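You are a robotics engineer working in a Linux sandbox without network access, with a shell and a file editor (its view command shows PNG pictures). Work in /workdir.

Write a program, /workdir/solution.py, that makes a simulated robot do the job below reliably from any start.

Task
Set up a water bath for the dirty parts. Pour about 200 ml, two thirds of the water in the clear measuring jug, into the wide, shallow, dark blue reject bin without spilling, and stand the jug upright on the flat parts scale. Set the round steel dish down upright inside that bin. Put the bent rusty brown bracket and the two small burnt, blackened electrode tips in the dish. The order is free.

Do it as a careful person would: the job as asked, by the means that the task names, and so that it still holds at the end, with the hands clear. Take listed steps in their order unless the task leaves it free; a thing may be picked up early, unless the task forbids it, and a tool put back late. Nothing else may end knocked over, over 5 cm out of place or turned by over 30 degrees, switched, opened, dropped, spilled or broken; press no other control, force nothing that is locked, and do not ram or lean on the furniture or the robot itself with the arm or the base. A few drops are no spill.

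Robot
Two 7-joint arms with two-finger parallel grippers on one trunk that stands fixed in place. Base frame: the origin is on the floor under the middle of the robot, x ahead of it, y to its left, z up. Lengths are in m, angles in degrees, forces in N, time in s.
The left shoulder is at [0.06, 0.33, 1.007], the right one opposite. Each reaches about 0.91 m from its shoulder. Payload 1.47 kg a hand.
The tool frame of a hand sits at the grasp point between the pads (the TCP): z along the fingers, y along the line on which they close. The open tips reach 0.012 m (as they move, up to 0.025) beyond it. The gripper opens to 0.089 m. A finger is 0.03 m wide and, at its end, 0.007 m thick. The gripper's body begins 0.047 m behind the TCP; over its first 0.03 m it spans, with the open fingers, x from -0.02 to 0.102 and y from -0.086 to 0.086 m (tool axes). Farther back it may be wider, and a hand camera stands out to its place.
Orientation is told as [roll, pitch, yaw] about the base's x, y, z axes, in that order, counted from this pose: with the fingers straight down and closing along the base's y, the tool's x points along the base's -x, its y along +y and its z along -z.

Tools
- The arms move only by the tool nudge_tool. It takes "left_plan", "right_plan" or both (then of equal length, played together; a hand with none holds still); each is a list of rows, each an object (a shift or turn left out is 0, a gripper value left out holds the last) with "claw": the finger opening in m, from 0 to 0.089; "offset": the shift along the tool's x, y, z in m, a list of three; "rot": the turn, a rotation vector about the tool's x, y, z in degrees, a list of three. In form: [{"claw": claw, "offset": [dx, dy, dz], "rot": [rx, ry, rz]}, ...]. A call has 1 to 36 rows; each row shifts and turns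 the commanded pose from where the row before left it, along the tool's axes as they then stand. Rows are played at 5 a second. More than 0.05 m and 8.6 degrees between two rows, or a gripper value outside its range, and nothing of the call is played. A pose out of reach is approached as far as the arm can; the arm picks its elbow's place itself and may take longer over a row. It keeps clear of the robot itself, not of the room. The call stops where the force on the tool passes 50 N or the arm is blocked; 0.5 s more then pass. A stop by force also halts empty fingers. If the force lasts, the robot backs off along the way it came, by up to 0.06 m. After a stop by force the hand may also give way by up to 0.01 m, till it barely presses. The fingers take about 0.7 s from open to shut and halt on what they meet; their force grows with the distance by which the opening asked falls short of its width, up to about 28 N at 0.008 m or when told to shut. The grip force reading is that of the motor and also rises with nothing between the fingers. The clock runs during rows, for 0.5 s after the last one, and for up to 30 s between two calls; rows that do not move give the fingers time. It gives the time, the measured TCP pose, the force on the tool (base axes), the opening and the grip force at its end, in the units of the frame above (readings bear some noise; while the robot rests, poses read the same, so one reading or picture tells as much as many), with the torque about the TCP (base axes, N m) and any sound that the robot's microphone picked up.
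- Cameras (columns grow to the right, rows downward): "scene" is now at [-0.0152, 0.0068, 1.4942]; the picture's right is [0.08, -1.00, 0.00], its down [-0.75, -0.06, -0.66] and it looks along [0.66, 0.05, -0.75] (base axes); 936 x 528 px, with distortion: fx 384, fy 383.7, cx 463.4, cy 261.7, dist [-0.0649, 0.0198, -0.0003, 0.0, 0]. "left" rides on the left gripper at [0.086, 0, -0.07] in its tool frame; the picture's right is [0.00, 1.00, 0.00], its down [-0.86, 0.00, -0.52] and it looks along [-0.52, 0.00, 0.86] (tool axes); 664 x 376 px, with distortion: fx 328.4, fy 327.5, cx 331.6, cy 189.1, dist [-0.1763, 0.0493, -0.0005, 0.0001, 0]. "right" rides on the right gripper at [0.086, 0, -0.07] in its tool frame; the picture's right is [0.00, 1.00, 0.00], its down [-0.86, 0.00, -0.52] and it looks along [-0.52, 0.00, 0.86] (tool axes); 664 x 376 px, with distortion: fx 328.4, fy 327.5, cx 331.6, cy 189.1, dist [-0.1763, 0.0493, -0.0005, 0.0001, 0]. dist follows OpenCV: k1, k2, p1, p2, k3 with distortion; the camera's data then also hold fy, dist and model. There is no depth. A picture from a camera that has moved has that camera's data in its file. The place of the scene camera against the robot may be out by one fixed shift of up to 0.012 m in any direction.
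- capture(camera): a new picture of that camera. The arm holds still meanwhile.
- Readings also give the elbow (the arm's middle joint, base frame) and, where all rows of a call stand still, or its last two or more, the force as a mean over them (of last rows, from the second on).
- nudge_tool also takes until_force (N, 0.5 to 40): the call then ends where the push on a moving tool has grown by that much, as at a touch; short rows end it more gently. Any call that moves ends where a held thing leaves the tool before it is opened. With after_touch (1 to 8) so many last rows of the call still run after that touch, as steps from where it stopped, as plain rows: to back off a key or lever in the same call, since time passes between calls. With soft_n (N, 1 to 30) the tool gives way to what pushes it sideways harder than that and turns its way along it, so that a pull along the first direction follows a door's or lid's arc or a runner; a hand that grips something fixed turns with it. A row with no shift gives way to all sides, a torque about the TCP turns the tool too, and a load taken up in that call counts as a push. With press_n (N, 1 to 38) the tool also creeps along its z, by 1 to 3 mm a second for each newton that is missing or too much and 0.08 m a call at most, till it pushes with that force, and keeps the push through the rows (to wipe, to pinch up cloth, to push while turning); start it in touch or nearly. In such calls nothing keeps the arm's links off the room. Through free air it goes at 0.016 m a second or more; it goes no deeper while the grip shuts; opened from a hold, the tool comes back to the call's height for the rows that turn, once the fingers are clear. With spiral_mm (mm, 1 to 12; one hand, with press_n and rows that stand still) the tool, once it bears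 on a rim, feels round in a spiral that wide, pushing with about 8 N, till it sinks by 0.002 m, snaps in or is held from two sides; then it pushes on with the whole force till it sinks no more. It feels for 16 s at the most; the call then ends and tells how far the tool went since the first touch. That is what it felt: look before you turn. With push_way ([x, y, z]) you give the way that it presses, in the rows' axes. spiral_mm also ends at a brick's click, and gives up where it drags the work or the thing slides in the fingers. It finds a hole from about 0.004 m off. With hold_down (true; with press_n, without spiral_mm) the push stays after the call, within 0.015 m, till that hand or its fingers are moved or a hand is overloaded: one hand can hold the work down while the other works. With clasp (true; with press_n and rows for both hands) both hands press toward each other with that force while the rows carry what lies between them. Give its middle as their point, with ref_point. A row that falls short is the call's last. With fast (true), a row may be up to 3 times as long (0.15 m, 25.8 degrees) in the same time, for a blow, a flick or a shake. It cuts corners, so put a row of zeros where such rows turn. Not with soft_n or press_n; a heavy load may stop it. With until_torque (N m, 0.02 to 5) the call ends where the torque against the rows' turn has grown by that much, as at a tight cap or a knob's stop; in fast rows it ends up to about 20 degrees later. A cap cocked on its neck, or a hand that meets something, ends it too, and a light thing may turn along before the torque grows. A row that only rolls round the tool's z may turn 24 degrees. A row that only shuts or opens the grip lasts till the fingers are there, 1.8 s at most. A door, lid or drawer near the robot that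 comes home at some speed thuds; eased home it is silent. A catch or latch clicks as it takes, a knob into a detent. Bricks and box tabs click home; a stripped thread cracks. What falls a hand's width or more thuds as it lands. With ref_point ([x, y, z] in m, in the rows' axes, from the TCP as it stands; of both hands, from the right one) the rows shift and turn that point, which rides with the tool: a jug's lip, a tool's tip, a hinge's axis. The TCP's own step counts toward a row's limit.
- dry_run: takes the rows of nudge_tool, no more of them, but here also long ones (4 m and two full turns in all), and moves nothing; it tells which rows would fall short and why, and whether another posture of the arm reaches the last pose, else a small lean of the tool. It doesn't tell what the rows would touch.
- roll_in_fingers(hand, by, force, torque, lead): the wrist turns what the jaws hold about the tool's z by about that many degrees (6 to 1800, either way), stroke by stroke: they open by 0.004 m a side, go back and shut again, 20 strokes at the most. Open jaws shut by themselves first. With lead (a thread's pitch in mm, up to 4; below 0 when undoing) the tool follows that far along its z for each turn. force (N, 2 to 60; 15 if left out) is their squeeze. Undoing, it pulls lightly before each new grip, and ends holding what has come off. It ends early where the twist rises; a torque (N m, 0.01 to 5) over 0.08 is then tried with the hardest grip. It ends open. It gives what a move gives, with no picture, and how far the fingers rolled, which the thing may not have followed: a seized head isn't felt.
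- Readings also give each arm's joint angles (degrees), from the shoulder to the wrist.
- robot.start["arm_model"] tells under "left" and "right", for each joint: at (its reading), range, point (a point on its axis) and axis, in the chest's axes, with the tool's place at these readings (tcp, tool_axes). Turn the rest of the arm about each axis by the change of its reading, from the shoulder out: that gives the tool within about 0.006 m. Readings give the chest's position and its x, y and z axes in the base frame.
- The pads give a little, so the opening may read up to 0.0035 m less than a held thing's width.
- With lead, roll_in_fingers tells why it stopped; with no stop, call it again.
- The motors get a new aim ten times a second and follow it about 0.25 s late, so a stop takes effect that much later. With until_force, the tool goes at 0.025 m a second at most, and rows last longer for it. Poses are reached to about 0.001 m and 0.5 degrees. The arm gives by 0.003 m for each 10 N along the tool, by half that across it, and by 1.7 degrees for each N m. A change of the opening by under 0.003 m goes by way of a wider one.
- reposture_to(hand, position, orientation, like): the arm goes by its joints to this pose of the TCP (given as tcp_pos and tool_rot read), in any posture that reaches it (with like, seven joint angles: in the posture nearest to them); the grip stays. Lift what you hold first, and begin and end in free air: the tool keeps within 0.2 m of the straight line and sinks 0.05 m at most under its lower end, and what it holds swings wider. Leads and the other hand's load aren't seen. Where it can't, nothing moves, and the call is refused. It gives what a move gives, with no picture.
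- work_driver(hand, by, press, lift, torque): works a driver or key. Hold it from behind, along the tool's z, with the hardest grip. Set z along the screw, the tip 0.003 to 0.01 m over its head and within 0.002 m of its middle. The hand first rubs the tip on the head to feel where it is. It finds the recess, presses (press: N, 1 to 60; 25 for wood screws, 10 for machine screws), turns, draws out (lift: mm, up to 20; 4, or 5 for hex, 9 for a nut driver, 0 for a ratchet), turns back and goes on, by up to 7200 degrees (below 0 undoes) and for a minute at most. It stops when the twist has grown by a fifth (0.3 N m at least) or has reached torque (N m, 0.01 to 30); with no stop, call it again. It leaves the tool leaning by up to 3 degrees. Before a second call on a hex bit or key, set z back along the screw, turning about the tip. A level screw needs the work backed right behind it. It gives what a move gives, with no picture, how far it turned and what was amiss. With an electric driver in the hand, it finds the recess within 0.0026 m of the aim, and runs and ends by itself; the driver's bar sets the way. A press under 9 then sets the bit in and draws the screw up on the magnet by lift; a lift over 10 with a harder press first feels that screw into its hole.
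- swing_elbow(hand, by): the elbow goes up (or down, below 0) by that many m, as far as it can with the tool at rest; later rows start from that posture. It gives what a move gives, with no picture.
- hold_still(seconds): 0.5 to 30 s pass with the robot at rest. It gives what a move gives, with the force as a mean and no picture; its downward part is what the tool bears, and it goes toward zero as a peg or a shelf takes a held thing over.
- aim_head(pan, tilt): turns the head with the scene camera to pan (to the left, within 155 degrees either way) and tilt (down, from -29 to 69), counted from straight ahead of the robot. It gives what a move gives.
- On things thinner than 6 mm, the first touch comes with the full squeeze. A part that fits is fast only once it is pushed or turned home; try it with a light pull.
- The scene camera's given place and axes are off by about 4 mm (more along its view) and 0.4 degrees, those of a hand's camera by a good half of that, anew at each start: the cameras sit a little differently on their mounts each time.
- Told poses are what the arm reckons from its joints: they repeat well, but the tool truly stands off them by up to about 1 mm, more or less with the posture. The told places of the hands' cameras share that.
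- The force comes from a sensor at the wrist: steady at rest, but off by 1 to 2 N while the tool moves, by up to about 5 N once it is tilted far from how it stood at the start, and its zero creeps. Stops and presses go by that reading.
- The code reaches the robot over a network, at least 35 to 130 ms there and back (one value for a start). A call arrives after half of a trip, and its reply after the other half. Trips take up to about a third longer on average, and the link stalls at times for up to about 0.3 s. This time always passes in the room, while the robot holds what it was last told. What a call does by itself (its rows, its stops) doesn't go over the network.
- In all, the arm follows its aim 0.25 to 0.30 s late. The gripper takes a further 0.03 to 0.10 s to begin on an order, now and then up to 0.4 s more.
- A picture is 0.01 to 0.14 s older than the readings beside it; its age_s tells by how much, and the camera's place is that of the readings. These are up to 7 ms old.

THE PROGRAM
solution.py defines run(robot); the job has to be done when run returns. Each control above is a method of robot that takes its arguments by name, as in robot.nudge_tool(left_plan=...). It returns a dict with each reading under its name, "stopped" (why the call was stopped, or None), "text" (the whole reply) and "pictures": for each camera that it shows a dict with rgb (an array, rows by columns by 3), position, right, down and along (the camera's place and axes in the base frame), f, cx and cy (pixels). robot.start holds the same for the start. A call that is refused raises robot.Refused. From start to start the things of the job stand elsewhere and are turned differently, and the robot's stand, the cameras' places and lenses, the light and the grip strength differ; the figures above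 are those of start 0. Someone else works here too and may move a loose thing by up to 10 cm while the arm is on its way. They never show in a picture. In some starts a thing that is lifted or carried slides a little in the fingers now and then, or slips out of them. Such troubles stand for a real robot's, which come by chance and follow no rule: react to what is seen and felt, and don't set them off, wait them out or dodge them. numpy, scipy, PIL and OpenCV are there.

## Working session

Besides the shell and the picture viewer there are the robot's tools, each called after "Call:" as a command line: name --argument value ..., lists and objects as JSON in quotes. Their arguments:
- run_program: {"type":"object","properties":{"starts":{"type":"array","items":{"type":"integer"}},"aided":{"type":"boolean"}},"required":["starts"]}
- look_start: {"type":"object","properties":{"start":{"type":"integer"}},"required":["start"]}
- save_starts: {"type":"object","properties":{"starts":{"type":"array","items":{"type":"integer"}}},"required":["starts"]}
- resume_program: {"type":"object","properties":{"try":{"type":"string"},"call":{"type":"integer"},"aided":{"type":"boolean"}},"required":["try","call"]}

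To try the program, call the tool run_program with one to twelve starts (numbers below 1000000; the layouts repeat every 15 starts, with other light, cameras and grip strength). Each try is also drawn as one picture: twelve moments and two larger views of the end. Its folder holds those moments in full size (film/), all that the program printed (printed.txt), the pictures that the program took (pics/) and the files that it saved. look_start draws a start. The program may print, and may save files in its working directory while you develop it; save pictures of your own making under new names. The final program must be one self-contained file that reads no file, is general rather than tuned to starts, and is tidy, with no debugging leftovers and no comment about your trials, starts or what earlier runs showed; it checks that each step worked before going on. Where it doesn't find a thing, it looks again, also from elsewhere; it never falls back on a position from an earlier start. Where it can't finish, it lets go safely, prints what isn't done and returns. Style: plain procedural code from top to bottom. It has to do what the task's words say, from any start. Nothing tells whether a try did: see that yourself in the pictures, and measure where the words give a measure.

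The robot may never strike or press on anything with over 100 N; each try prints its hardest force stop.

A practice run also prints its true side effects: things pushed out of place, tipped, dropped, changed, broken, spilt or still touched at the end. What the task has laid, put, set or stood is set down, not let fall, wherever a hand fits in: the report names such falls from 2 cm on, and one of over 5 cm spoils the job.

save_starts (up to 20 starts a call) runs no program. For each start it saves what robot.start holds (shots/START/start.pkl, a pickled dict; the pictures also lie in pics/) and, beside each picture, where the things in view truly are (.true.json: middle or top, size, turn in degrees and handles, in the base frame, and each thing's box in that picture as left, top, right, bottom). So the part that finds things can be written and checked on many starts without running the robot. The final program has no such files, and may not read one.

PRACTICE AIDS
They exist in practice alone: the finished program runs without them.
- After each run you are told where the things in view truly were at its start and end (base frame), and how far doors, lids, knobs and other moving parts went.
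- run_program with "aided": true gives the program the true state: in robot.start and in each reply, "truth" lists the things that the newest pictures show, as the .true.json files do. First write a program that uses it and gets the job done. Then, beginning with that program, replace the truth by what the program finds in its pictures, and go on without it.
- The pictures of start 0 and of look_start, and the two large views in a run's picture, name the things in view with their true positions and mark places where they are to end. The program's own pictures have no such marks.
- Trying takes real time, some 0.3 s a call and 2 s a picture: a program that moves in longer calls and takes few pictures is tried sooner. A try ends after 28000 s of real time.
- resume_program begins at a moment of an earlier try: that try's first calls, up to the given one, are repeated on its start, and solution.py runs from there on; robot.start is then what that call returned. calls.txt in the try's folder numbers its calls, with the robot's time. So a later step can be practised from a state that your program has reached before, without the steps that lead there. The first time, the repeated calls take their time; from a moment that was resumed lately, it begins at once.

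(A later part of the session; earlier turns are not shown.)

```bash
cd /workdir/dev; cat p3_find.py
```

```text
# ---------------------------------------------------------------- keeping track of things

def support(bot, kind, place):
    """What a thing of this kind stands in or on at this place, and how high above the bench that is."""
    dish, tub, scale = (bot.things.get(name) for name in ("dish", "bin", "scale"))
    if dish and kind in PART_SIZE and apart(place, dish.place) < IN_DISH[kind]:
        return "dish", dish.height + DISH_FLOOR
    for thing, half, height in (tub, BIN_BASE, BIN_FLOOR), (scale, SCALE_HALF, SCALE_HEIGHT):
        if thing and kind not in ("bin", "scale"):
            if np.all(np.abs((np.linalg.inv(standing(thing.place)) @ standing(place))[:2, 3]) < half):
                return thing.kind, height
    return "bench", 0.0


def note(bot, name, place):
    """Notes where a thing stands; what is in it or on it goes along."""
    thing = bot.things.setdefault(name, SimpleNamespace(kind=KINDS[name], place=place))
    change = standing(place) @ np.linalg.inv(standing(thing.place))
    thing.place, thing.askew = np.array(place), None
    thing.on, thing.height = support(bot, thing.kind, place)
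    for other, rider in bot.things.items():
        if rider.on == name:
            note(bot, other, place_of(change @ standing(rider.place)))


def footing(thing):
    """The pose of a thing's underside. Of a bracket that lies askew, this is the side that faces down the most."""
    if thing.askew is None:
        return standing(thing.place, thing.height)
    roll = max(range(0, 360, 90), key=lambda roll: (thing.askew @ turn("x", roll))[2, 2])
    return thing.askew @ turn("x", roll) @ shift(z=-PART_SIZE["bracket"][1 if roll % 180 else 2] / 2)


def looks_of(bot, kind, on="bench"):
    if kind == "jug":
        return jug_shape(bot.water)
    return LAID_TIP if kind == "tip" and on == "dish" else SHAPES[kind]


def is_twin(bot, name, place, radius):
    """Whether the other thing of the same kind is known to be about there."""
    return any(other != name and thing.kind == KINDS[name] and apart(place, thing.place) < radius
               for other, thing in bot.things.items())


def doubted(fits, view, height):
    """Fits of a tip, marked down as far as they could be something else, best first."""
    return sorted(((score - tip_doubt(view, place, height), place) for score, place in fits), key=lambda fit: -fit[0])


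def refind(bot, name, views, radius=0.13, lenience=0.0):
    """Fits a known thing to the pictures within radius of its place. Gives whether it was seen."""
    thing = bot.things[name]
    if thing.askew is not None:
        return overlap(rust_patches(views, thing.askew), thing.askew) > 0.5
    for _ in range(2):
        looks, height = looks_of(bot, thing.kind, thing.on), thing.height
        fits = search(views, looks, spots_around(thing.place, radius, looks.step), height, 6)
        if looks is SHAPES["tip"] and radius > 0.04:
            fits = doubted(fits, views[-1], height)
        fits = [(score, place) for score, place in fits if score > looks.least[1] - lenience
                and apart(place, thing.place) < radius + 0.005 and not is_twin(bot, name, place, 0.012)]
        if not fits:
            return False
        _, place = max(fits, key=lambda fit: fit[0] - apart(fit[1], thing.place) / 2)
        period = 360 if thing.kind == "scale" else 180
        turned = wrap(place[2] - thing.place[2], period) if len(looks.yaws) > 1 else 0
        note(bot, name, np.r_[place[:2], thing.place[2] + turned])
        if thing.height == height:
            break
    return True


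def places_in_dish(bot, kind, view, count):
    """Up to count places where a picture shows a part of this kind in the dish.

    Fits of a tip are marked down on the bracket, whose corners look much like one."""
    dish, looks, places = bot.things["dish"], looks_of(bot, kind, "dish"), []
    height = dish.height + DISH_FLOOR
    rivals = [thing for thing in obstacles(bot) if thing.kind == "bracket" and kind == "tip"]
    fits = [(score - 0.25 * (clearance(rivals, standing(place, height)[None, :3, 3]) < 0.004), place)
            for score, place in search([view], looks, spots_around(dish.place, 0.056, looks.step), height, 12)]
    for score, place in sorted(fits, key=lambda fit: -fit[0]):
        if score > looks.least[1] and all(apart(place, other) > 0.014 for other in places):
            places.append(place)
    return [place for place in places[:count] if support(bot, kind, place)[0] == "dish"]


def sightings(bot, name, views):
    """The places where the pictures seem to show the thing, picture by picture, as (score, place)."""
    kind, looks = KINDS[name], looks_of(bot, KINDS[name])
    for view in views:
        if kind not in view.found:
            spots = spots_in_view(bot, view, looks.step)
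            fits = search([view], looks, spots, 0, 10) if len(spots) else []
            fits = doubted(fits, view, 0) if kind == "tip" else fits
            view.found[kind] = [(score, place) for score, place in fits if score > looks.least[0]]
        yield from (fit for fit in view.found[kind] if not is_twin(bot, name, fit[1], 0.03))


def view_from(bot, hand, place, height, distance, slant, side=0):
    """Takes a picture of a point from this far, slanting from the upright and to one side if it can."""
    arm, body = bot.arms[hand], hand_points(OPEN)
    outward = bearing(np.asarray(place[:2]) - arm.shoulder[:2])
    options = []
    for tilt, share, farther in product(range(slant - 20, slant + 31, 5), (1, 0.5, 0) if side else (1,), (1, 1.3, 1.7)):
        camera = standing((*place[:2], outward + side * share), height) @ pointing(tilt) @ shift(z=-distance * farther)
        pose = camera @ turn("y", 31) @ shift(-0.086, 0, 0.07)
        options.append((abs(tilt - slant) / 15 + (1 - share) * abs(side) / 30 + 5 * (farther - 1) + stretch(arm, pose)
                        + crowding(clearance(obstacles(bot), apply(pose, body)), 0.04), pose))

    def finish(pose):
        cost = follow(bot, hand, descent(bot, hand, pose))[1]
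        return cost + clutter(bot, apply(pose, body)) + shunned(bot, pose), pose

    bot.tried.append(chosen(cheapest(options, finish), "get a close view"))
    travel(bot, hand, bot.tried[-1], OPEN)
    bot.tried.pop()
    return look(bot, hand)


def look_around(bot):
    """Pictures of the whole bench from the head, with the arms out of the way."""
    for hand in HANDS:
        park(bot, hand)
    for pan in (-25, 15, 50):
        bot.now = bot.robot.aim_head(pan=pan, tilt=42)
        yield look(bot, "scene")


def look_closer(bot):
    """Pictures of the bench from the hands, which also show what the arms and the bin hide from the head."""
    for hand, angle in (("left", 70), ("left", 35), ("left", 0), ("right", 0), ("right", -35), ("right", -70)):
        spot = bot.arms[hand].shoulder[:2] + 0.6 * heading(angle)
        yield view_from(bot, take_hand(bot, spot), spot, 0, 0.45, 25)


def survey(bot):
    views = list(look_around(bot))
    for name in KINDS:
        fits = list(sightings(bot, name, views))
        if fits:
            note(bot, name, max(fits, key=lambda fit: fit[0])[1])


def close_in(bot, name, partners):
    """Looks closely at where a thing is thought to be and follows it up. Gives the hand that saw it, or None."""
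    thing, sides = bot.things[name], [0, 60]
    for _ in range(5):
        place = thing.place
        hand = take_hand(bot, place, *(bot.things[other].place for other in partners if other in bot.things))
        if not sides or apart(place, bot.arms[hand].shoulder) > REACH + 0.1:
            return None
        if not refind(bot, name, [view_from(bot, hand, place, *CLOSE_VIEW[thing.kind], sides[0])]):
            del sides[0]
        elif apart(place, thing.place) < 0.035:
            return hand


def locate(bot, name, *partners):
    """Gets a close look at a thing, searching for it if need be.

    It looks with the hand that is best placed for the thing and its partners, and gives that hand."""
    known, tried = [(1, bot.things[name].place)] if name in bot.things else [], []
    for _, place in chain(known, sightings(bot, name, chain(bot.views[::-1], look_around(bot), look_closer(bot)))):
        if all(apart(place, other) > 0.03 for other in tried):
            tried.append(place)
            note(bot, name, place)
            hand = close_in(bot, name, partners)
            if hand:
                return hand
            del bot.things[name]
    raise Missing(f"the {name} is nowhere to be seen")


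def find_handle(bot, hand):
    """Finds which way the jug faces, from its handle and its graduation, seen from several sides."""
    jug, views = bot.things["jug"], bot.views[-1:]
    for side in (45, -45, 80, -80):
        views.append(view_from(bot, hand, jug.place, *CLOSE_VIEW["jug"], side))
        before = jug.place
        if not refind(bot, "jug", views[-1:]) or apart(before, jug.place) > 0.015:
            raise Trouble("the jug is no longer where it was")
        refind(bot, "jug", views, 0.015)
        places = np.column_stack([np.tile(jug.place[:2], (len(HANDLE.yaws), 1)), HANDLE.yaws])
        scores = match(views, HANDLE, standing_all(places, jug.height), 0.003)
        rivals = scores[np.abs(wrap(HANDLE.yaws - HANDLE.yaws[scores.argmax()])) > 25]
        if len(views) > 2 and scores.max() > max(HANDLE.least[1], 1.4 * rivals.max()):
            return note(bot, "jug", places[scores.argmax()])
    raise Trouble("the jug's handle cannot be made out")


def find_tilt(bot, hand):
    """Finds how the bracket lies, from three sides: once it has been handled, it may lean on something."""
    part, views = bot.things["bracket"], bot.views[-1:]
    views += [view_from(bot, hand, part.place, *CLOSE_VIEW["bracket"], side) for side in (50, -50)]
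    score, pose = fit_bracket(views, standing(part.place, part.height + 0.02))
    if score < 0.55:
        raise Trouble("it cannot be made out how the bracket lies")
    part.askew = pose


def check_bin(bot):
    """Looks with the head whether the bin is still in its place. The same doubt is not raised twice."""
    before = bot.things["bin"].place
    bot.now = bot.robot.aim_head(pan=bearing(before), tilt=42)
    views = [look(bot, "scene")]
    seen = refind(bot, "bin", views, lenience=0.15) or refind(bot, "bin", views, 0.015, lenience=0.3)
    sighted = standing(bot.things["bin"].place)
    doubtful = not seen or unlike(standing(before), sighted) > 0.032
    if doubtful and all(unlike(sighted, doubt) > 0.015 for doubt in bot.doubts):
        bot.doubts.append(sighted)
        raise Trouble("the bin seems to have been moved")
    note(bot, "bin", before)


# ---------------------------------------------------------------- taking and setting down

def approach(bot, hand, pose):
    """The empty hand's way to a grip, by way of the place for the last look."""
    return descent(bot, hand, shift(z=HOVER) @ pose) + [pose]


def grasp(bot, hand, name, grip, opening, gaps, slide=0.0):
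    """Takes a thing with the tool at grip (in the thing's frame), after a last look from just above it.

    The last stretch, slide, goes along the fingers; gaps are the bounds of the opening with a good hold."""
    thing = bot.things[name]
    planned = thing.place
    bot.tried.append(footing(thing) @ grip)
    travel(bot, hand, shift(z=HOVER) @ bot.tried[-1], opening)
    for _ in range(3):
        before = thing.place
        seen = refind(bot, name, [look(bot, hand)], 0.03, 0.05)
        if not seen or unlike(standing(planned), standing(thing.place)) > 0.025:
            raise Trouble(f"the {name} is no longer where it was")
        if apart(before, thing.place) < 0.004:
            break
        bot.now = bot.robot.hold_still(seconds=1)
    pose = footing(thing) @ grip
    entry = pose @ shift(z=-slide)
    bot.handled.add(name)
    move(bot, hand, [shift(z=0.06 - slide) @ entry, entry, pose], touch=4)
    if unlike(tool_pose(bot, hand), pose) < 0.007:
        set_fingers(bot, hand, 0.0)
        if gaps[0] < finger_gap(bot, hand) < gaps[1]:
            grip = np.linalg.inv(footing(thing)) @ tool_pose(bot, hand)
            bot.load = SimpleNamespace(name=name, hand=hand, grip=grip, opening=opening, slide=slide, trail=[pose])
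            return
        set_fingers(bot, hand, opening)
    move(bot, hand, [shift(z=0.06 - slide) @ entry], speed=0.06)
    raise Trouble(f"the fingers got no hold of the {name}")


def danger(bot, name, poses, points):
    """The cost of what the points of a carried thing come near to as it passes through the poses."""
    passed = np.vstack([apply(pose, points) for pose in poses])
    return 4 * crowding(clearance(obstacles(bot, name), passed), 0.02) + clutter(bot, passed) / 2


def plan_carry(bot, hand, name, start, goal, yaw, points):
    """Picks the lowest safe way from start to goal, turning by yaw. Gives the cost and (poses, whether all is free)."""
    def finish(height):
        first, last = (lifted(bot, hand, pose, max(0, BENCH + height - apply(pose, points)[:, 2].min()))
                       for pose in (start, goal))
        way = [first, *swept(first, last, yaw), *swept(last, goal, 0)]
        cost = danger(bot, name, way, points)
        return cost, ([shift(z=min(0.05, first[2, 3] - start[2, 3])) @ start, *way], cost < 0.3)

    least, rate = CARRY[KINDS[name]]
    return cheapest([(rate * more, least + more) for more in (0, 0.025, 0.05, 0.08, 0.11, 0.14)], finish)


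def carry(bot, poses, free, speed):
    """Takes the tool with its load through the poses; it feels its way unless that is known to be free."""
    move_freely(bot, bot.load.hand, poses, speed=speed, spin=30, touch=None if free else 10)


def held_pose(bot):
    return tool_pose(bot, bot.load.hand) @ np.linalg.inv(bot.load.grip)


def check_hold(bot):
    if finger_gap(bot, bot.load.hand) < 0.001:
        raise Trouble(f"the {bot.load.name} has slipped out of the fingers")


def release(bot):
    """Opens the fingers a little, notes where the thing now stands and draws the hand away."""
    load, hand = bot.load, bot.load.hand
    note(bot, load.name, place_of(held_pose(bot)))
    bot.load = None
    set_fingers(bot, hand, min(OPEN, finger_gap(bot, hand) + RELEASE[KINDS[load.name]]))
    back = tool_pose(bot, hand) @ shift(z=-load.slide)
    move(bot, hand, [back, shift(z=HOVER) @ back], speed=0.06)


def set_down(bot, goal):
    """Lowers what is held until it touches down, which has to be about at the tool's pose goal, and lets go."""
    hand = bot.load.hand
    check_hold(bot)
    move_freely(bot, hand, [shift(z=tool_pose(bot, hand)[2, 3] - goal[2, 3]) @ goal], speed=0.1)
    mark = len(bot.load.trail)
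    for _ in range(2):
        move(bot, hand, [shift(z=-0.008) @ goal], speed=0.025, touch=3)
        check_hold(bot)
        if tool_pose(bot, hand)[2, 3] - goal[2, 3] < 0.021:
            return release(bot)
    del bot.load.trail[mark:]
    bot.tried.append(goal)
    raise Trouble(f"something is in the way under the {bot.load.name}")


def let_go(bot):
    """Takes what is still held back the way it came, and sets it down where it stood."""
    if not bot.load:
        return
    hand, (home, *trail) = bot.load.hand, bot.load.trail
    bot.now = bot.robot.hold_still(seconds=1)
    if finger_gap(bot, hand) > 0.001:
        way = [shift(z=max(0, home[2, 3] + 0.025 - pose[2, 3])) @ pose for pose in trail[::-1]]
        if not way or move(bot, hand, way, speed=0.1, spin=20):
            move(bot, hand, [shift(z=-0.008) @ home], speed=0.025, touch=3)
        elif finger_gap(bot, hand) > 0.001:
            move(bot, hand, [shift(z=-0.3) @ tool_pose(bot, hand)], speed=0.025, touch=3)
    release(bot)
```

```bash
cd /workdir/dev; cat p4_job.py; cat p9_debug.py; cat build.sh
```

```text
# ---------------------------------------------------------------- the water

def is_poured(bot):
    return bot.water <= LEFT_ML + SPARE_ML


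def rim_grip(radius, height, slope, around, side, lean):
    """The tool's pose, in a vessel's frame, for pinching its wall."""
    return turn("z", around) @ shift(radius, 0, height) @ turn("y", slope) @ turn("z", 90 * side) @ pointing(lean)


def tipping(spot, skew, tilts):
    """The jug's poses at these tilts as it pours over a spot in the bin, turned by skew from square to the wall."""
    outs, heights = (np.interp(tilts, TIPPING[0], values) for values in TIPPING[1:])
    return [spot @ shift(out, 0, height) @ turn("z", skew) @ turn("y", -tilt) @ shift(JUG_LIP, 0, -JUG_HEIGHT)
            for tilt, out, height in zip(tilts, outs, heights)]


def pouring_ways(bot, hand, start):
    """The ways to take the jug from its pose to beside the bin and tip it there, as (cost, spot, skew, carry)."""
    ways = []
    for (x, y, wall), skew in product(POUR_SPOTS, range(-45, 46, 15)):
        spot = standing(bot.things["bin"].place) @ shift(x, y) @ turn("z", wall)
        poses = tipping(spot, skew, np.linspace(0, POUR_TILT, 9))
        cost = (skew / 60) ** 2 + 2 * apart(start[:, 3], poses[0][:, 3]) + danger(bot, "jug", poses, outline("jug"))
        short = wrap(place_of(poses[0])[2] - place_of(start)[2])
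        for yaw in (yaw for yaw in (short, short - 360 * np.sign(short)) if abs(yaw) < 240 and cost < 8):
            carrying, plan = plan_carry(bot, hand, "jug", start, poses[0], yaw, outline("jug"))
            ways += [(cost + carrying + abs(yaw) / 300, spot, skew, plan)] if plan else []
    return ways


def plan_pour(bot, hand, ways, grip, angles):
    """Picks one of the ways that suits the arm. Gives the cost and (spot, skew, carry, joint angles beside the bin)."""
    def reach(spot, skew):
        return max(stretch(bot.arms[hand], pose @ grip) for pose in tipping(spot, skew, (0, POUR_TILT)))

    def finish(spot, skew, plan):
        ready, carrying = follow(bot, hand, [pose @ grip for pose in plan[0][::2]], angles)
        if ready is None:
            return np.inf, None
        poses = [pose @ grip for pose in tipping(spot, skew, np.linspace(0, POUR_TILT, 6))]
        cost = max(carrying, follow(bot, hand, poses, ready)[1]) + danger(bot, "jug", poses, hand_points(0.01))
        return cost, (spot, skew, plan, ready)

    return cheapest([(cost + reach(*way[:2]), *way) for cost, *way in ways], finish, 25)


def plan_stand(bot, hand, start, grip, angles):
    """Picks the way the jug faces on the scale. Gives the cost and (its pose there, the carry to just above it)."""
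    middle, options = apply(standing(bot.things["scale"].place), SCALE_PAN), []
    for yaw in range(-220, 221, 20):
        goal = standing((*middle[:2], place_of(start)[2] + yaw), SCALE_HEIGHT)
        options.append((abs(yaw) / 300 + stretch(bot.arms[hand], goal @ grip), goal, yaw))

    def finish(goal, yaw):
        cost, plan = plan_carry(bot, hand, "jug", start, shift(z=0.035) @ goal, yaw, outline("jug"))
        if plan is None:
            return np.inf, None
        return cost + follow(bot, hand, [pose @ grip for pose in plan[0][::2] + [goal]], angles)[1], (goal, plan)

    return cheapest(options, finish, 10)


def plan_jug_grip(bot, hand):
    """Picks a pinch on the jug's rim for what is left to do. After pouring, the scale may be left to a new grip."""
    jug, fingers = bot.things["jug"], hand_points(JUG_OPENING)
    base = standing(jug.place, jug.height)
    ways, options = [] if is_poured(bot) else pouring_ways(bot, hand, base), []
    for around, side, lean in product((-90, -70, -50, 50, 70, 90), (-1, 1), (-15, 0, 15, 30)):
        grip = rim_grip(JUG_RIM - 0.003, JUG_HEIGHT - (0.026 if lean < 20 else 0.02), 4, around, side, lean)
        room = clearance(obstacles(bot, "jug"), apply(base @ grip, fingers))
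        options.append((abs(lean) / 100 + 0.5 * (side * around > 0) + crowding(room, 0.02) + shunned(bot, base @ grip)
                        + stretch(bot.arms[hand], shift(z=HOVER) @ base @ grip), grip))

    def finish(grip):
        angles, taking = follow(bot, hand, approach(bot, hand, base @ grip))
        if angles is None:
            return np.inf, None
        if is_poured(bot):
            return taking + plan_stand(bot, hand, base, grip, angles)[0], grip
        pouring, plan = plan_pour(bot, hand, ways, grip, angles)
        if plan is None:
            return np.inf, None
        spot, skew, _, ready = plan
        onward = plan_stand(bot, hand, *tipping(spot, skew, [0]), grip, ready)[0]
        return taking + pouring + min(REGRIP_COST, onward), grip

    return cheapest(options, finish, 48)


def carry_jug(bot, poses, free):
    """Carries the upright jug, then looks whether it has slid down in the fingers. Gives that picture."""
    load = bot.load
    carry(bot, [pose @ load.grip for pose in poses], free, 0.1)
    view, drops = look(bot, load.hand), np.arange(0, 0.05, 0.002)
    scores = match([view], jug_shape(bot.water), np.array([shift(z=-drop) @ held_pose(bot) for drop in drops]), 0.003)
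    drop = drops[np.argmax(scores - 2 * drops)]
    if drop > 0.011 and scores.max() > 0.25:
        load.grip, load.trail = shift(z=drop) @ load.grip, [shift(z=drop) @ pose for pose in load.trail]
        raise Trouble("the jug has slid in the fingers")
    return view


def pour(bot, hand):
    """Takes the jug to beside the bin and tips it until a third of the water is left."""
    def tip(first, last, spin):
        poses = tipping(spot, skew, np.linspace(first, last, int(abs(last - first) / 5) + 2)[1:])
        move_freely(bot, hand, [pose @ bot.load.grip for pose in poses], speed=0.1, spin=spin)

    plan = plan_pour(bot, hand, pouring_ways(bot, hand, held_pose(bot)), bot.load.grip, joints(bot, hand))
    spot, skew, way, _ = chosen(plan, "pour into the bin")
    carry_jug(bot, *way)
    check_bin(bot)
    check_hold(bot)
    mark, steepest = len(bot.load.trail), POUR_TILT + max(0, bot.pours - 1)
    tip(0, BRIM_TILT, 15)
    tip(BRIM_TILT, steepest, 4)
    bot.now = bot.robot.hold_still(seconds=4)
    bot.water, bot.pours = LEFT_ML, bot.pours + 1
    tip(steepest, 0, 15)
    del bot.load.trail[mark:]


def stand_jug(bot, hand):
    scale = bot.things["scale"]
    for _ in range(4):
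        goal, way = chosen(plan_stand(bot, hand, held_pose(bot), bot.load.grip, joints(bot, hand)), "reach the scale")
        before = scale.place
        if not refind(bot, "scale", [carry_jug(bot, *way)], lenience=0.05):
            raise Trouble("the scale is out of sight")
        if unlike(standing(before), standing(scale.place)) < 0.018:
            return set_down(bot, goal @ bot.load.grip)
    raise Trouble("the scale does not stay in one place")


def serve_jug(bot):
    """Pours, unless that is done, and stands the jug on the scale, or back on the bench if it takes a new grip."""
    for name in ("scale", "bin", "jug"):
        hand = locate(bot, name, "scale", "bin", "jug")
    find_handle(bot, hand)
    plans = {hand: plan_jug_grip(bot, hand) for hand in HANDS}
    hand, idle = sorted(HANDS, key=lambda hand: plans[hand][0])
    park(bot, idle)
    grasp(bot, hand, "jug", chosen(plans[hand], "take the jug"), JUG_OPENING, (0.002, 0.012))
    check_bin(bot)
    move_freely(bot, hand, [shift(z=0.015) @ tool_pose(bot, hand)], speed=0.03)
    if not is_poured(bot):
        pour(bot, hand)
        if plan_stand(bot, hand, held_pose(bot), bot.load.grip, joints(bot, hand))[0] > REGRIP_COST:
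            return let_go(bot)
    stand_jug(bot, hand)


def jug_is_served(bot):
    """Looks whether the jug stands in the middle of the scale, and reads from the scale how much is left in it."""
    jug, scale = bot.things.get("jug"), bot.things.get("scale")
    if not jug or not scale or jug.on != "scale":
        return False
    hand, seen = take_hand(bot, scale.place), False
    for side in (0, 40, -40):
        view = view_from(bot, hand, apply(standing(scale.place), [0.02, 0, 0]), 0.04, 0.3, 15, side)
        if refind(bot, "scale", [view], lenience=0.05):
            water = (read_display(view, scale) or 0) - JUG_GRAMS
            bot.water = water if 0 < water <= FULL_ML + SPARE_ML else bot.water
            seen |= refind(bot, "jug", [view], lenience=0.05)
            if seen and bot.water == water:
                break
    centred = apart(jug.place, apply(standing(scale.place), SCALE_PAN)) < 0.03
    return seen and centred and is_poured(bot)


# ---------------------------------------------------------------- the parts

def part_hold(width, floor, lean):
    """The tool's pose on a part of this width at the origin, with the finger tips so high above the ground."""
    sin, cos, reach = np.sin(np.radians(lean)), np.cos(np.radians(lean)), finger_reach(width)
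    return shift((0.008 + 0.01 * cos - reach) * sin, 0, floor + reach * cos + 0.015 * sin) @ pointing(lean)


def part_ways(part, outward):
    """The ways to pinch a part, as (the pinch's pose on its footing, its width, the finger tips' height, dislike)."""
    if part.kind == "tip":
        yaws = outward - part.place[2] + np.arange(-120, 121, 15)
        return [(turn("z", yaw), PART_SIZE["tip"][0], 0.003, 0) for yaw in yaws]
    upright = 1 if part.askew is None else part.askew[:3, 2] @ footing(part)[:3, 2]
    width, ways = PART_SIZE["bracket"][1 if abs(upright) > 0.5 else 2], []
    for x, rise in [(0, 0)] if part.askew is None else product((-0.03, -0.02, 0, 0.02, 0.03), (0, 0.003, 0.006)):
        ways += [(shift(x) @ turn("z", yaw), width, 0.003 + rise, 20 * abs(x) + 80 * rise) for yaw in (0, 180)]
        if upright > 0.5 and x == 0:
            ways += [(turn("z", yaw), BRACKET_HAT, 0.009 + rise, 0.6 + 80 * rise) for yaw in (-90, 90)]
    return ways


def plan_part_grip(bot, hand, name):
    """Picks a hold on a part with which the arm also reaches the dish. Gives the cost and (grip, opening)."""
    part, dish, arm = bot.things[name], bot.things["dish"], bot.arms[hand]
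    outward, leans = bearing(part.place[:2] - arm.shoulder[:2]), (0, 10, 20, 30, 40, 45, 50, 55)
    over_dish = standing((*dish.place[:2], bearing(dish.place[:2] - arm.shoulder[:2])), dish.height + 0.075)
    options = []
    for (way, width, floor, dislike), lean, spare in product(part_ways(part, outward), leans, (0.028, 0.014)):
        hold = part_hold(width, floor, lean)
        pose = footing(part) @ way @ hold
        points = apply(pose, hand_points(width + spare))
        in_dish = np.hypot(*(points[:, :2] - dish.place[:2]).T) < DISH_FOOT
        ground = BENCH + np.where(in_dish, dish.height + DISH_FLOOR, part.height)
        room = min(clearance(obstacles(bot, name), points), 4 * np.min(points[:, 2] - ground))
        twist = wrap(bearing(pose[:3, 1]) + 90 - outward)
        cost = (dislike + (lean / 45) ** 2 + (twist / 150) ** 2 + 0.5 * (spare < 0.02)
                + crowding(room, 0.012) + clutter(bot, np.vstack([points, points + (0, 0, 0.05)])) + shunned(bot, pose)
                + stretch(arm, shift(z=0.04) @ pose) + min(6, stretch(arm, over_dish @ hold)))
        options.append((cost, pose, width + spare))

    def finish(pose, opening):
        cost = follow(bot, hand, approach(bot, hand, pose) + [lifted(bot, hand, pose, 0.16)])[1]
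        return cost, (np.linalg.inv(footing(part)) @ pose, opening)

    return cheapest(options, finish)


def plan_lay(bot, hand):
    """Picks a free spot in the dish. Gives the cost and (the tool's pose there, the carry to above it).

    The bracket goes a little to one side, and the tips go side by side next to it."""
    dish, kind, facing = bot.things["dish"], KINDS[bot.load.name], bearing(held_pose(bot)[:3, 0])
    part = apply(np.linalg.inv(bot.load.grip), outline(kind))
    points = np.vstack([part, hand_points(finger_gap(bot, hand) + RELEASE[kind])])
    if kind == "bracket":
        spots = np.vstack([(0, 0, 0), ring(0.015, 0, 24)])
        dislike = 1.5 * (np.hypot(*spots[:, :2].T) < 0.006)
    else:
        spots = np.vstack([ring(0.016, 0, 12), ring(0.03, 0, 24), ring(0.036, 0, 30), ring(0.042, 0, 36)])
        along = spots[:, :2] @ heading(bot.things.get("bracket", dish).place[2])
        first = not any(thing.kind == "tip" and thing.on == "dish" for thing in obstacles(bot))
        dislike = first * 2.5 * np.maximum(0, 1 - np.abs(along) / 0.022)
    near = [thing for thing in obstacles(bot) if apart(thing.place, dish.place) < 0.35]
    options = []
    for yaw, tilt in product(range(-180, 181, 15), (0, -10, 10, -20, 20)):
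        pose = turn("z", facing + yaw) @ bot.load.grip @ turn("y", tilt)
        middle, lowest = apply(pose, part).mean(0), apply(pose, points)[:, 2].min()
        pose = shift(*(dish.place[:2] - middle[:2]), BENCH + dish.height + DISH_FLOOR - lowest) @ pose
        cost = abs(yaw) / 400 + (tilt / (12 if kind == "bracket" else 24)) ** 2 + stretch(bot.arms[hand], pose)
        if cost < 12:
            costs = dislike + crowding(clearance(near, apply(pose, points) + spots[:, None]), 0.01)
            pose = shift(*spots[costs.argmin()]) @ pose
            options.append((cost + costs.min() + shunned(bot, pose), pose, yaw))

    def finish(pose, yaw):
        carrying, way = plan_carry(bot, hand, bot.load.name, tool_pose(bot, hand), shift(z=0.06) @ pose, yaw, points)
        if way is None:
            return np.inf, None
        return carrying + follow(bot, hand, way[0][::2] + [pose], joints(bot, hand))[1], (pose, way)

    return cheapest(options, finish, 30)


def lay_part(bot, name):
    hand = locate(bot, name, "dish")
    part, dish = bot.things[name], bot.things["dish"]
    if part.on == "dish":
        return
    for other in set(PARTS) & set(bot.things) - {name}:
        if bot.things[other].on != "dish" and apart(bot.things[other].place, part.place) < 0.1:
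            if not refind(bot, other, bot.views[-1:]):
                del bot.things[other]
    if name == "bracket" and name in bot.handled:
        find_tilt(bot, hand)
    grip, opening = chosen(plan_part_grip(bot, hand, name), f"take the {name}")
    grasp(bot, hand, name, grip, opening, (0.012, 0.026) if part.kind == "tip" else (0.015, 0.06))
    for _ in range(4):
        goal, way = chosen(plan_lay(bot, hand), "reach into the dish")
        carry(bot, *way, 0.15)
        before = dish.place
        if not refind(bot, "dish", [look(bot, hand)], lenience=0.05):
            raise Trouble("the dish is out of sight")
        if apart(before, dish.place) < 0.012:
            return set_down(bot, shift(*(dish.place - before)[:2]) @ goal)
    raise Trouble("the dish does not stay in one place")


def part_is_laid(bot, name):
    """Looks into the dish, from other sides too if the part should be there but does not show."""
    hand, part = locate(bot, "dish", name), bot.things.get(name)
    if part and part.on != "dish":
        return False
    names = [other for other, thing in bot.things.items()
             if other != name and thing.kind == KINDS[name] and thing.on == "dish"] + [name]
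    for side in (0, 60, -60) if part else (0,):
        view = view_from(bot, hand, bot.things["dish"].place, 0.02, 0.25, 10, side) if side else bot.views[-1]
        places = places_in_dish(bot, KINDS[name], view, len(names))
        for other, place in zip(names, places):
            note(bot, other, place)
        if len(places) == len(names):
            return True
    bot.things.pop(name, None)
    return False


# ---------------------------------------------------------------- the dish

def plan_dish_down(bot, hand, start, grip, angles):
    """Picks the dish's place in the bin. Gives the cost and (the tool's pose there, the way to above it)."""
    tub, fingers = bot.things["bin"], hand_points(finger_gap(bot, hand) + RELEASE["dish"] if bot.load else 0.022)
    height = max(0, BENCH + DISH_CARRY - start[2, 3])
    rising = [lifted(bot, hand, start @ grip, part) for part in (min(0.06, height), height)]
    options = []
    for along, yaw in product((-0.05, -0.025, 0, 0.025, 0.05), range(-200, 201, 10)):
        goal = standing((*apply(standing(tub.place), [along, 0, 0])[:2], bearing(start[:3, 0]) + yaw), BIN_FLOOR)
        above = shift(z=DISH_CARRY - BIN_FLOOR) @ goal
        room = clearance([tub], apply(goal @ grip, fingers))
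        options.append((100 * along ** 2 + abs(yaw) / 400 + crowding(room, 0.02)
                        + stretch(bot.arms[hand], above @ grip) + shunned(bot, goal @ grip), goal @ grip, above, yaw))

    def finish(goal, above, yaw):
        way = rising + [pose @ grip for pose in swept(rising[-1] @ np.linalg.inv(grip), above, yaw)]
        return follow(bot, hand, way + [goal], angles)[1], (goal, way)

    return cheapest(options, finish, 12)


def plan_dish_grip(bot, hand):
    """Picks a pinch on the dish's rim with which the hand also fits into the bin."""
    dish, fingers = bot.things["dish"], hand_points(DISH_OPENING)
    base = standing(dish.place, dish.height)
    options = []
    for around, side, lean in product(range(0, 360, 15), (-1, 1), (0, 15, 30)):
        grip = rim_grip(DISH_RIM - 0.003, DISH_HEIGHT - (0.004 if lean < 20 else 0), 20, around, side, lean)
        points = apply(base @ grip, fingers)
        options.append((lean / 60 + crowding(clearance(obstacles(bot, "dish"), points), 0.012)
                        + clutter(bot, points) / 2 + shunned(bot, base @ grip)
                        + stretch(bot.arms[hand], lifted(bot, hand, base @ grip, DISH_CARRY)), grip))

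    def finish(grip):
        angles, taking = follow(bot, hand, approach(bot, hand, base @ grip))
        if angles is None:
            return np.inf, None
        return taking + plan_dish_down(bot, hand, base, grip, angles)[0], grip

    return cheapest(options, finish, 40)


def place_dish(bot):
    for name in ("bin", "dish"):
        hand = locate(bot, name, "bin", "dish")
    if bot.things["dish"].on == "bin":
        return
    grasp(bot, hand, "dish", chosen(plan_dish_grip(bot, hand), "take the dish"), DISH_OPENING, (0.001, 0.012), 0.04)
    move_freely(bot, hand, [shift(z=0.015) @ tool_pose(bot, hand)], speed=0.03)
    plan = plan_dish_down(bot, hand, held_pose(bot), bot.load.grip, joints(bot, hand))
    goal, way = chosen(plan, "reach into the bin")
    move_freely(bot, hand, way, speed=0.12, spin=30)
    check_bin(bot)
    set_down(bot, goal)


def dish_is_placed(bot):
    if "dish" in bot.things and bot.things["dish"].on == "bin":
        locate(bot, "dish")
    return "dish" in bot.things and bot.things["dish"].on == "bin"


# ---------------------------------------------------------------- the job

def achieve(bot, check, act, *names):
    """Looks and acts in turn until the check passes. After trouble, what is held is first put back."""
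    for tries_left in range(TRIES, -1, -1):
        try:
            if check(bot, *names):
                return True
            if tries_left:
                act(bot, *names)
        except (Trouble, bot.robot.Refused) as trouble:
            print(f"Trouble: {trouble}.")
            let_go(bot)
            if isinstance(trouble, Missing):
                break
    return False


def run(robot):
    bot = SimpleNamespace(robot=robot, now=robot.start, arms={hand: arm_of(robot.start, hand) for hand in HANDS},
                          views=[], casts={camera: [] for camera in ("scene", *HANDS)},
                          unseen=np.ones(SPACE.shape[:3], bool), clutter=np.zeros(SPACE.shape[:3], bool),
                          things={}, handled=set(), tried=[], doubts=[], load=None, water=FULL_ML, pours=0)
    steps = {"pour the water and stand the jug on the scale": (jug_is_served, serve_jug),
             **{f"put the {name} in the dish": (part_is_laid, lay_part, name) for name in PARTS},
             "set the dish in the bin": (dish_is_placed, place_dish)}
    achieve(bot, lambda bot: bot.things, survey)
    for step in steps.values():
        achieve(bot, *step)
    undone = [aim for aim, step in steps.items() if not achieve(bot, *step)]
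    undone += [f"take the {hand} hand away" for hand in HANDS if not achieve(bot, is_parked, park, hand)]
    print("Not done: " + "; ".join(undone) + "." if undone else "The water bath is set up.")


# ---------------------------------------------------------------- DEBUG TAIL (development only)
import json, time, traceback, sys as _sys
_NAMES = {"bin": "blue reject bin", "jug": "measuring jug", "dish": "steel parts dish", "bracket": "bent rusty bracket",
          "tip": "burnt electrode tip", "scale": "parts scale pan"}
_LOG, _S = [], SimpleNamespace(bot=None, truth=None, fits=None)
np.set_printoptions(precision=3, suppress=True, linewidth=200)
def _true(truth, kind):
    out = []
    for t in truth or []:
        if t["name"] == _NAMES[kind]:
            c, yaw = np.array(t.get("centre", t.get("top")), float), t["yaw"]
            if kind == "jug": c[:2] -= 0.016 * heading(yaw)
            if kind == "bin": yaw += 90
            if kind == "scale": yaw -= 90; c[:2] += 0.018 * heading(yaw)
            out.append((np.r_[c[:2], yaw], t.get("foot_top_z", [0.9])[0] - 0.9, t.get("tilt", 0)))
    return out
def _t(*a):
    with open("trace.txt", "a") as f: print(f"{_S.bot.now['clock']:6.1f}", *a, file=f)
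def _err(kind, place):
    c = _true(_S.truth, kind)
    if not c: return ""
    p = min(c, key=lambda p: apart(p[0], place))
    y = f" yaw {wrap(place[2] - p[0][2], 180 if kind in ('bin', 'bracket') else 360):.0f}" if kind not in ("tip", "dish") else ""
    return f"err {1000 * apart(p[0], place):.0f}mm{y}" + (f" TILT {p[2]}" if p[2] > 4 else "")
def look(bot, camera):
    _S.bot = bot
    r = bot.robot.capture(camera=camera)
    _S.truth = r.get("truth")
    tag = _sys._getframe(1).f_code.co_name + "<" + _sys._getframe(2).f_code.co_name
    _LOG.append(dict(camera=camera, tag=tag, truth=r.get("truth"), water=bot.water, load=bot.load.name if bot.load else None, grip=bot.load.grip.tolist() if bot.load else None,
                     now={k: v for k, v in bot.now.items() if k.startswith(HANDS) or k == "clock"}))
    json.dump(_LOG, open("log.json", "w"))
    view = develop(bot, camera, r["pictures"][camera]); carve(bot, view)
    bot.views = bot.views[:3] + bot.views[3:][-40:] + [view]
    _t(f"look #{len(_LOG) - 1} {camera} {tag}")
    return bot.views[-1]
def _wrap(name, after):
    inner = globals()[name]
    def outer(*a, **k):
        t = time.process_time()
        r = inner(*a, **k)
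        after(r, time.process_time() - t, *a, **k)
        return r
    outer.__name__ = name
    globals()[name] = outer
_wrap("search", lambda r, t, *a, **k: setattr(_S, "fits", r))
_wrap("doubted", lambda r, t, *a, **k: setattr(_S, "fits", r))
def _refind(r, t, bot, name, views, *a, **k):
    th = bot.things[name]
    _t(f"   refind {name} {r} {th.place} on {th.on} {_err(th.kind, th.place)} | " + " ".join(f"{s:.2f}@{1000 * apart(p, th.place):.0f}" for s, p in _S.fits[:4]), f"{t:.1f}s")
_wrap("refind", _refind)
_wrap("survey", lambda r, t, bot: [_t(f"   survey {n} {th.place}", f"{t:.1f}s") for n, th in bot.things.items()])
_wrap("find_handle", lambda r, t, bot, hand: _t("   handle", bot.things["jug"].place, _err("jug", bot.things["jug"].place)))
_wrap("fit_bracket", lambda r, t, *a: _t("   TILT %.2f" % r[0], r[1][:3, 3], "x", r[1][:3, 0], "z", r[1][:3, 2], f"{t:.1f}s"))
_wrap("places_in_dish", lambda r, t, bot, kind, view, count: _t(f"   in dish {kind} {len(r)}/{count}", [np.round(p[:2] - bot.things["dish"].place[:2], 3).tolist() for p in r], " ".join(f"{s:.2f}" for s, p in _S.fits[:4]), f"{t:.1f}s"))
_wrap("read_display", lambda r, t, *a: _t("   DISPLAY", r))
_wrap("chosen", lambda r, t, plan, aim: aim == "get a close view" or _t(f"   plan {aim}: cost {plan[0]:.2f}"))
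def _state(bot, hand):
    T = tool_pose(bot, hand)
    return f"tcp {T[:3, 3]} z {T[:3, 2].round(2)} gap {finger_gap(bot, hand)} F {bot.now[hand + '_ft_force']} q {np.round(joints(bot, hand)).astype(int).tolist()}"
_wrap("grasp", lambda r, t, bot, hand, name, *a: _t(f"   GRASPED {name}", _state(bot, hand)))
def _move(r, t, bot, hand, poses, **k):
    _S.bot = bot
    if not r or k.get("touch"): _t(f"   move {(bot.now['stopped'] or '').split(': ')[-1][:45]} off {(tool_pose(bot, hand)[:3, 3] - poses[-1][:3, 3]).round(4)}", _state(bot, hand))
_wrap("move", _move)
_wrap("swing", lambda r, t, bot, hand, pose, angles, *a: unlike(tool_pose(bot, hand), pose) < 0.01 or _t("   SWING off", bot.now["stopped"], _state(bot, hand)))
def _lay(r, t, bot, hand):
    if r[1]:
        kind = KINDS[bot.load.name]
        pts = np.vstack([apply(np.linalg.inv(bot.load.grip), outline(kind)), hand_points(finger_gap(bot, hand) + RELEASE[kind])])
        _t(f"   lay free {r[1][1][1]} room {clearance(obstacles(bot), apply(r[1][0], pts)):.4f} carry {apply(r[1][1][0][1], pts)[:, 2].min() - BENCH:.3f} tilt {np.degrees(np.arccos(min(1, (r[1][0] @ np.linalg.inv(bot.load.grip))[2, 2]))):.0f} {t:.1f}s")
_wrap("plan_lay", _lay)
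_carry_jug = carry_jug
def carry_jug(bot, poses, free):
    _t(f"   carry jug free {free} height {poses[1][2, 3] - BENCH:.3f} to {place_of(poses[-1])}")
    return _carry_jug(bot, poses, free)
_wrap("plan_part_grip", lambda r, t, bot, hand, name: r[1] and _t(f"   grip opening {r[1][1]:.3f} clutter {clutter(bot, apply(footing(bot.things[name]) @ r[1][0], hand_points(r[1][1]))):.2f} {t:.1f}s"))
_wrap("achieve", lambda r, t, bot, check, act, *n: _t(f"== {act.__name__} {n} {r}"))
_wrap("set_fingers", lambda r, t, bot, hand, gap: gap or _t("   shut", finger_gap(bot, hand)))
_let_go = let_go
def let_go(bot):
    _t("!! TROUBLE", repr(_sys.exc_info()[1])[:300])
    _let_go(bot)
_run = run
def run(robot):
    try: _run(robot)
    except Exception: print(traceback.format_exc()[-1200:])
    print("clock", _S.bot.now["clock"], "pictures", len(_LOG), "water", _S.bot.water)
#!/bin/bash
cd /workdir/dev
if [ "$1" = debug ]; then cat p0_head.py p1_arm.py p2_see.py p3_find.py p4_job.py p9_debug.py > ../solution.py
else cat p0_head.py p1_arm.py p2_see.py p3_find.py p4_job.py > ../solution.py; fi
cd ..; python -c "import solution" && python -m pyflakes solution.py 2>/dev/null; wc -l solution.py
```

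```bash
cd /workdir; ls runs | tail -20; grep -n -B8 -A2 "finds no way" runs/024*/trace.txt | cut -c1-220 | head -70
```

```text
021_start62
021_start63
021_start65
021_start66
021_start67
021_start68
021_start71
021_start72
022_start105
022_start106
022_start107
022_start108
022_start109
022_start110
022_start111
022_start112
022_start114
023_start106
023_start112
024_start112
221- 815.5    refind dish True [  0.518   0.029 -39.7  ] on bin  | 0.79@0 0.31@21 0.29@20 0.29@23 0.0s
222- 815.5    in dish tip 1/2 [[0.023, -0.011]] 0.77 0.62 0.22 0.21 0.0s
223- 827.4    move  off [ 0.     0.001 -0.001] tcp [0.69  0.254 1.069] z [ 0.71 -0.09 -0.7 ] gap 0.0889 F [0.3, 0.4, -0.1] q [8, 4, -1, 117, 1, 14, -1]
224- 827.4 look #80 left view_from<close_in
225- 827.4    refind second tip False [0.771 0.243 0.   ] on bench  | -0.33@123 -0.33@131 -1.10@113 -1.11@111 0.0s
226- 838.0    move  off [-0.     0.001  0.   ] tcp [0.698 0.147 1.043] z [ 0.52  0.7  -0.49] gap 0.0889 F [0.5, 0.1, 0.2] q [38, 32, -6, 78, -60, 76, 105]
227- 838.0 look #81 left view_from<close_in
228- 838.0    refind second tip False [0.771 0.243 0.   ] on bench  | -0.33@121 -1.11@118 -1.12@85 -1.12@110 0.0s
229: 848.6 !! TROUBLE Trouble('the left arm finds no way')
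230- 855.4    move  off [ 0.001  0.    -0.001] tcp [0.462 0.067 1.096] z [ 0.55 -0.36 -0.75] gap 0.0889 F [0.0, 0.7, -0.2] q [33, -27, 0, 139, 0, 26, 0]
231- 855.4 look #82 left view_from<close_in
232- 855.4    refind dish True [  0.519   0.029 -39.7  ] on bin  | 0.77@0 0.34@20 0.30@23 0.29@19 0.0s
233: 863.1 !! TROUBLE Trouble('the left arm finds no way')
234- 870.0    move  off [ 0. -0.  0.] tcp [0.463 0.066 1.097] z [ 0.55 -0.36 -0.75] gap 0.0889 F [0.3, 0.4, -0.3] q [34, -26, -1, 139, -1, 26, 1]
235- 870.0 look #83 left view_from<close_in
236- 870.0    refind dish True [  0.519   0.029 -39.7  ] on bin  | 0.77@0 0.33@21 0.29@22 0.29@15 0.0s
237: 877.6 !! TROUBLE Trouble('the left arm finds no way')
238- 884.7    move  off [0.    0.    0.001] tcp [0.463 0.067 1.097] z [ 0.55 -0.36 -0.75] gap 0.0889 F [0.1, 0.5, -0.3] q [33, -26, 0, 139, 0, 26, -1]
239- 884.7 look #84 left view_from<close_in
240- 884.7    refind dish True [  0.519   0.031 -39.7  ] on bin  | 0.76@0 0.30@22 0.29@17 0.28@21 0.0s
241: 892.5 !! TROUBLE Trouble('the left arm finds no way')
242- 899.5    move  off [ 0.  0. -0.] tcp [0.463 0.068 1.096] z [ 0.55 -0.36 -0.75] gap 0.0889 F [0.1, 0.6, -0.1] q [34, -27, -1, 139, -1, 26, 1]
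243- 899.5 look #85 left view_from<close_in
244- 899.5    refind dish True [  0.519   0.029 -39.7  ] on bin  | 0.81@0 0.32@16 0.30@20 0.29@13 0.0s
245: 907.9 !! TROUBLE Trouble('the left arm finds no way')
246- 915.0    move  off [0. 0. 0.] tcp [0.463 0.066 1.097] z [ 0.55 -0.36 -0.75] gap 0.0889 F [0.0, 0.5, -0.3] q [33, -26, 0, 139, 0, 27, 0]
247- 915.0 look #86 left view_from<close_in
```

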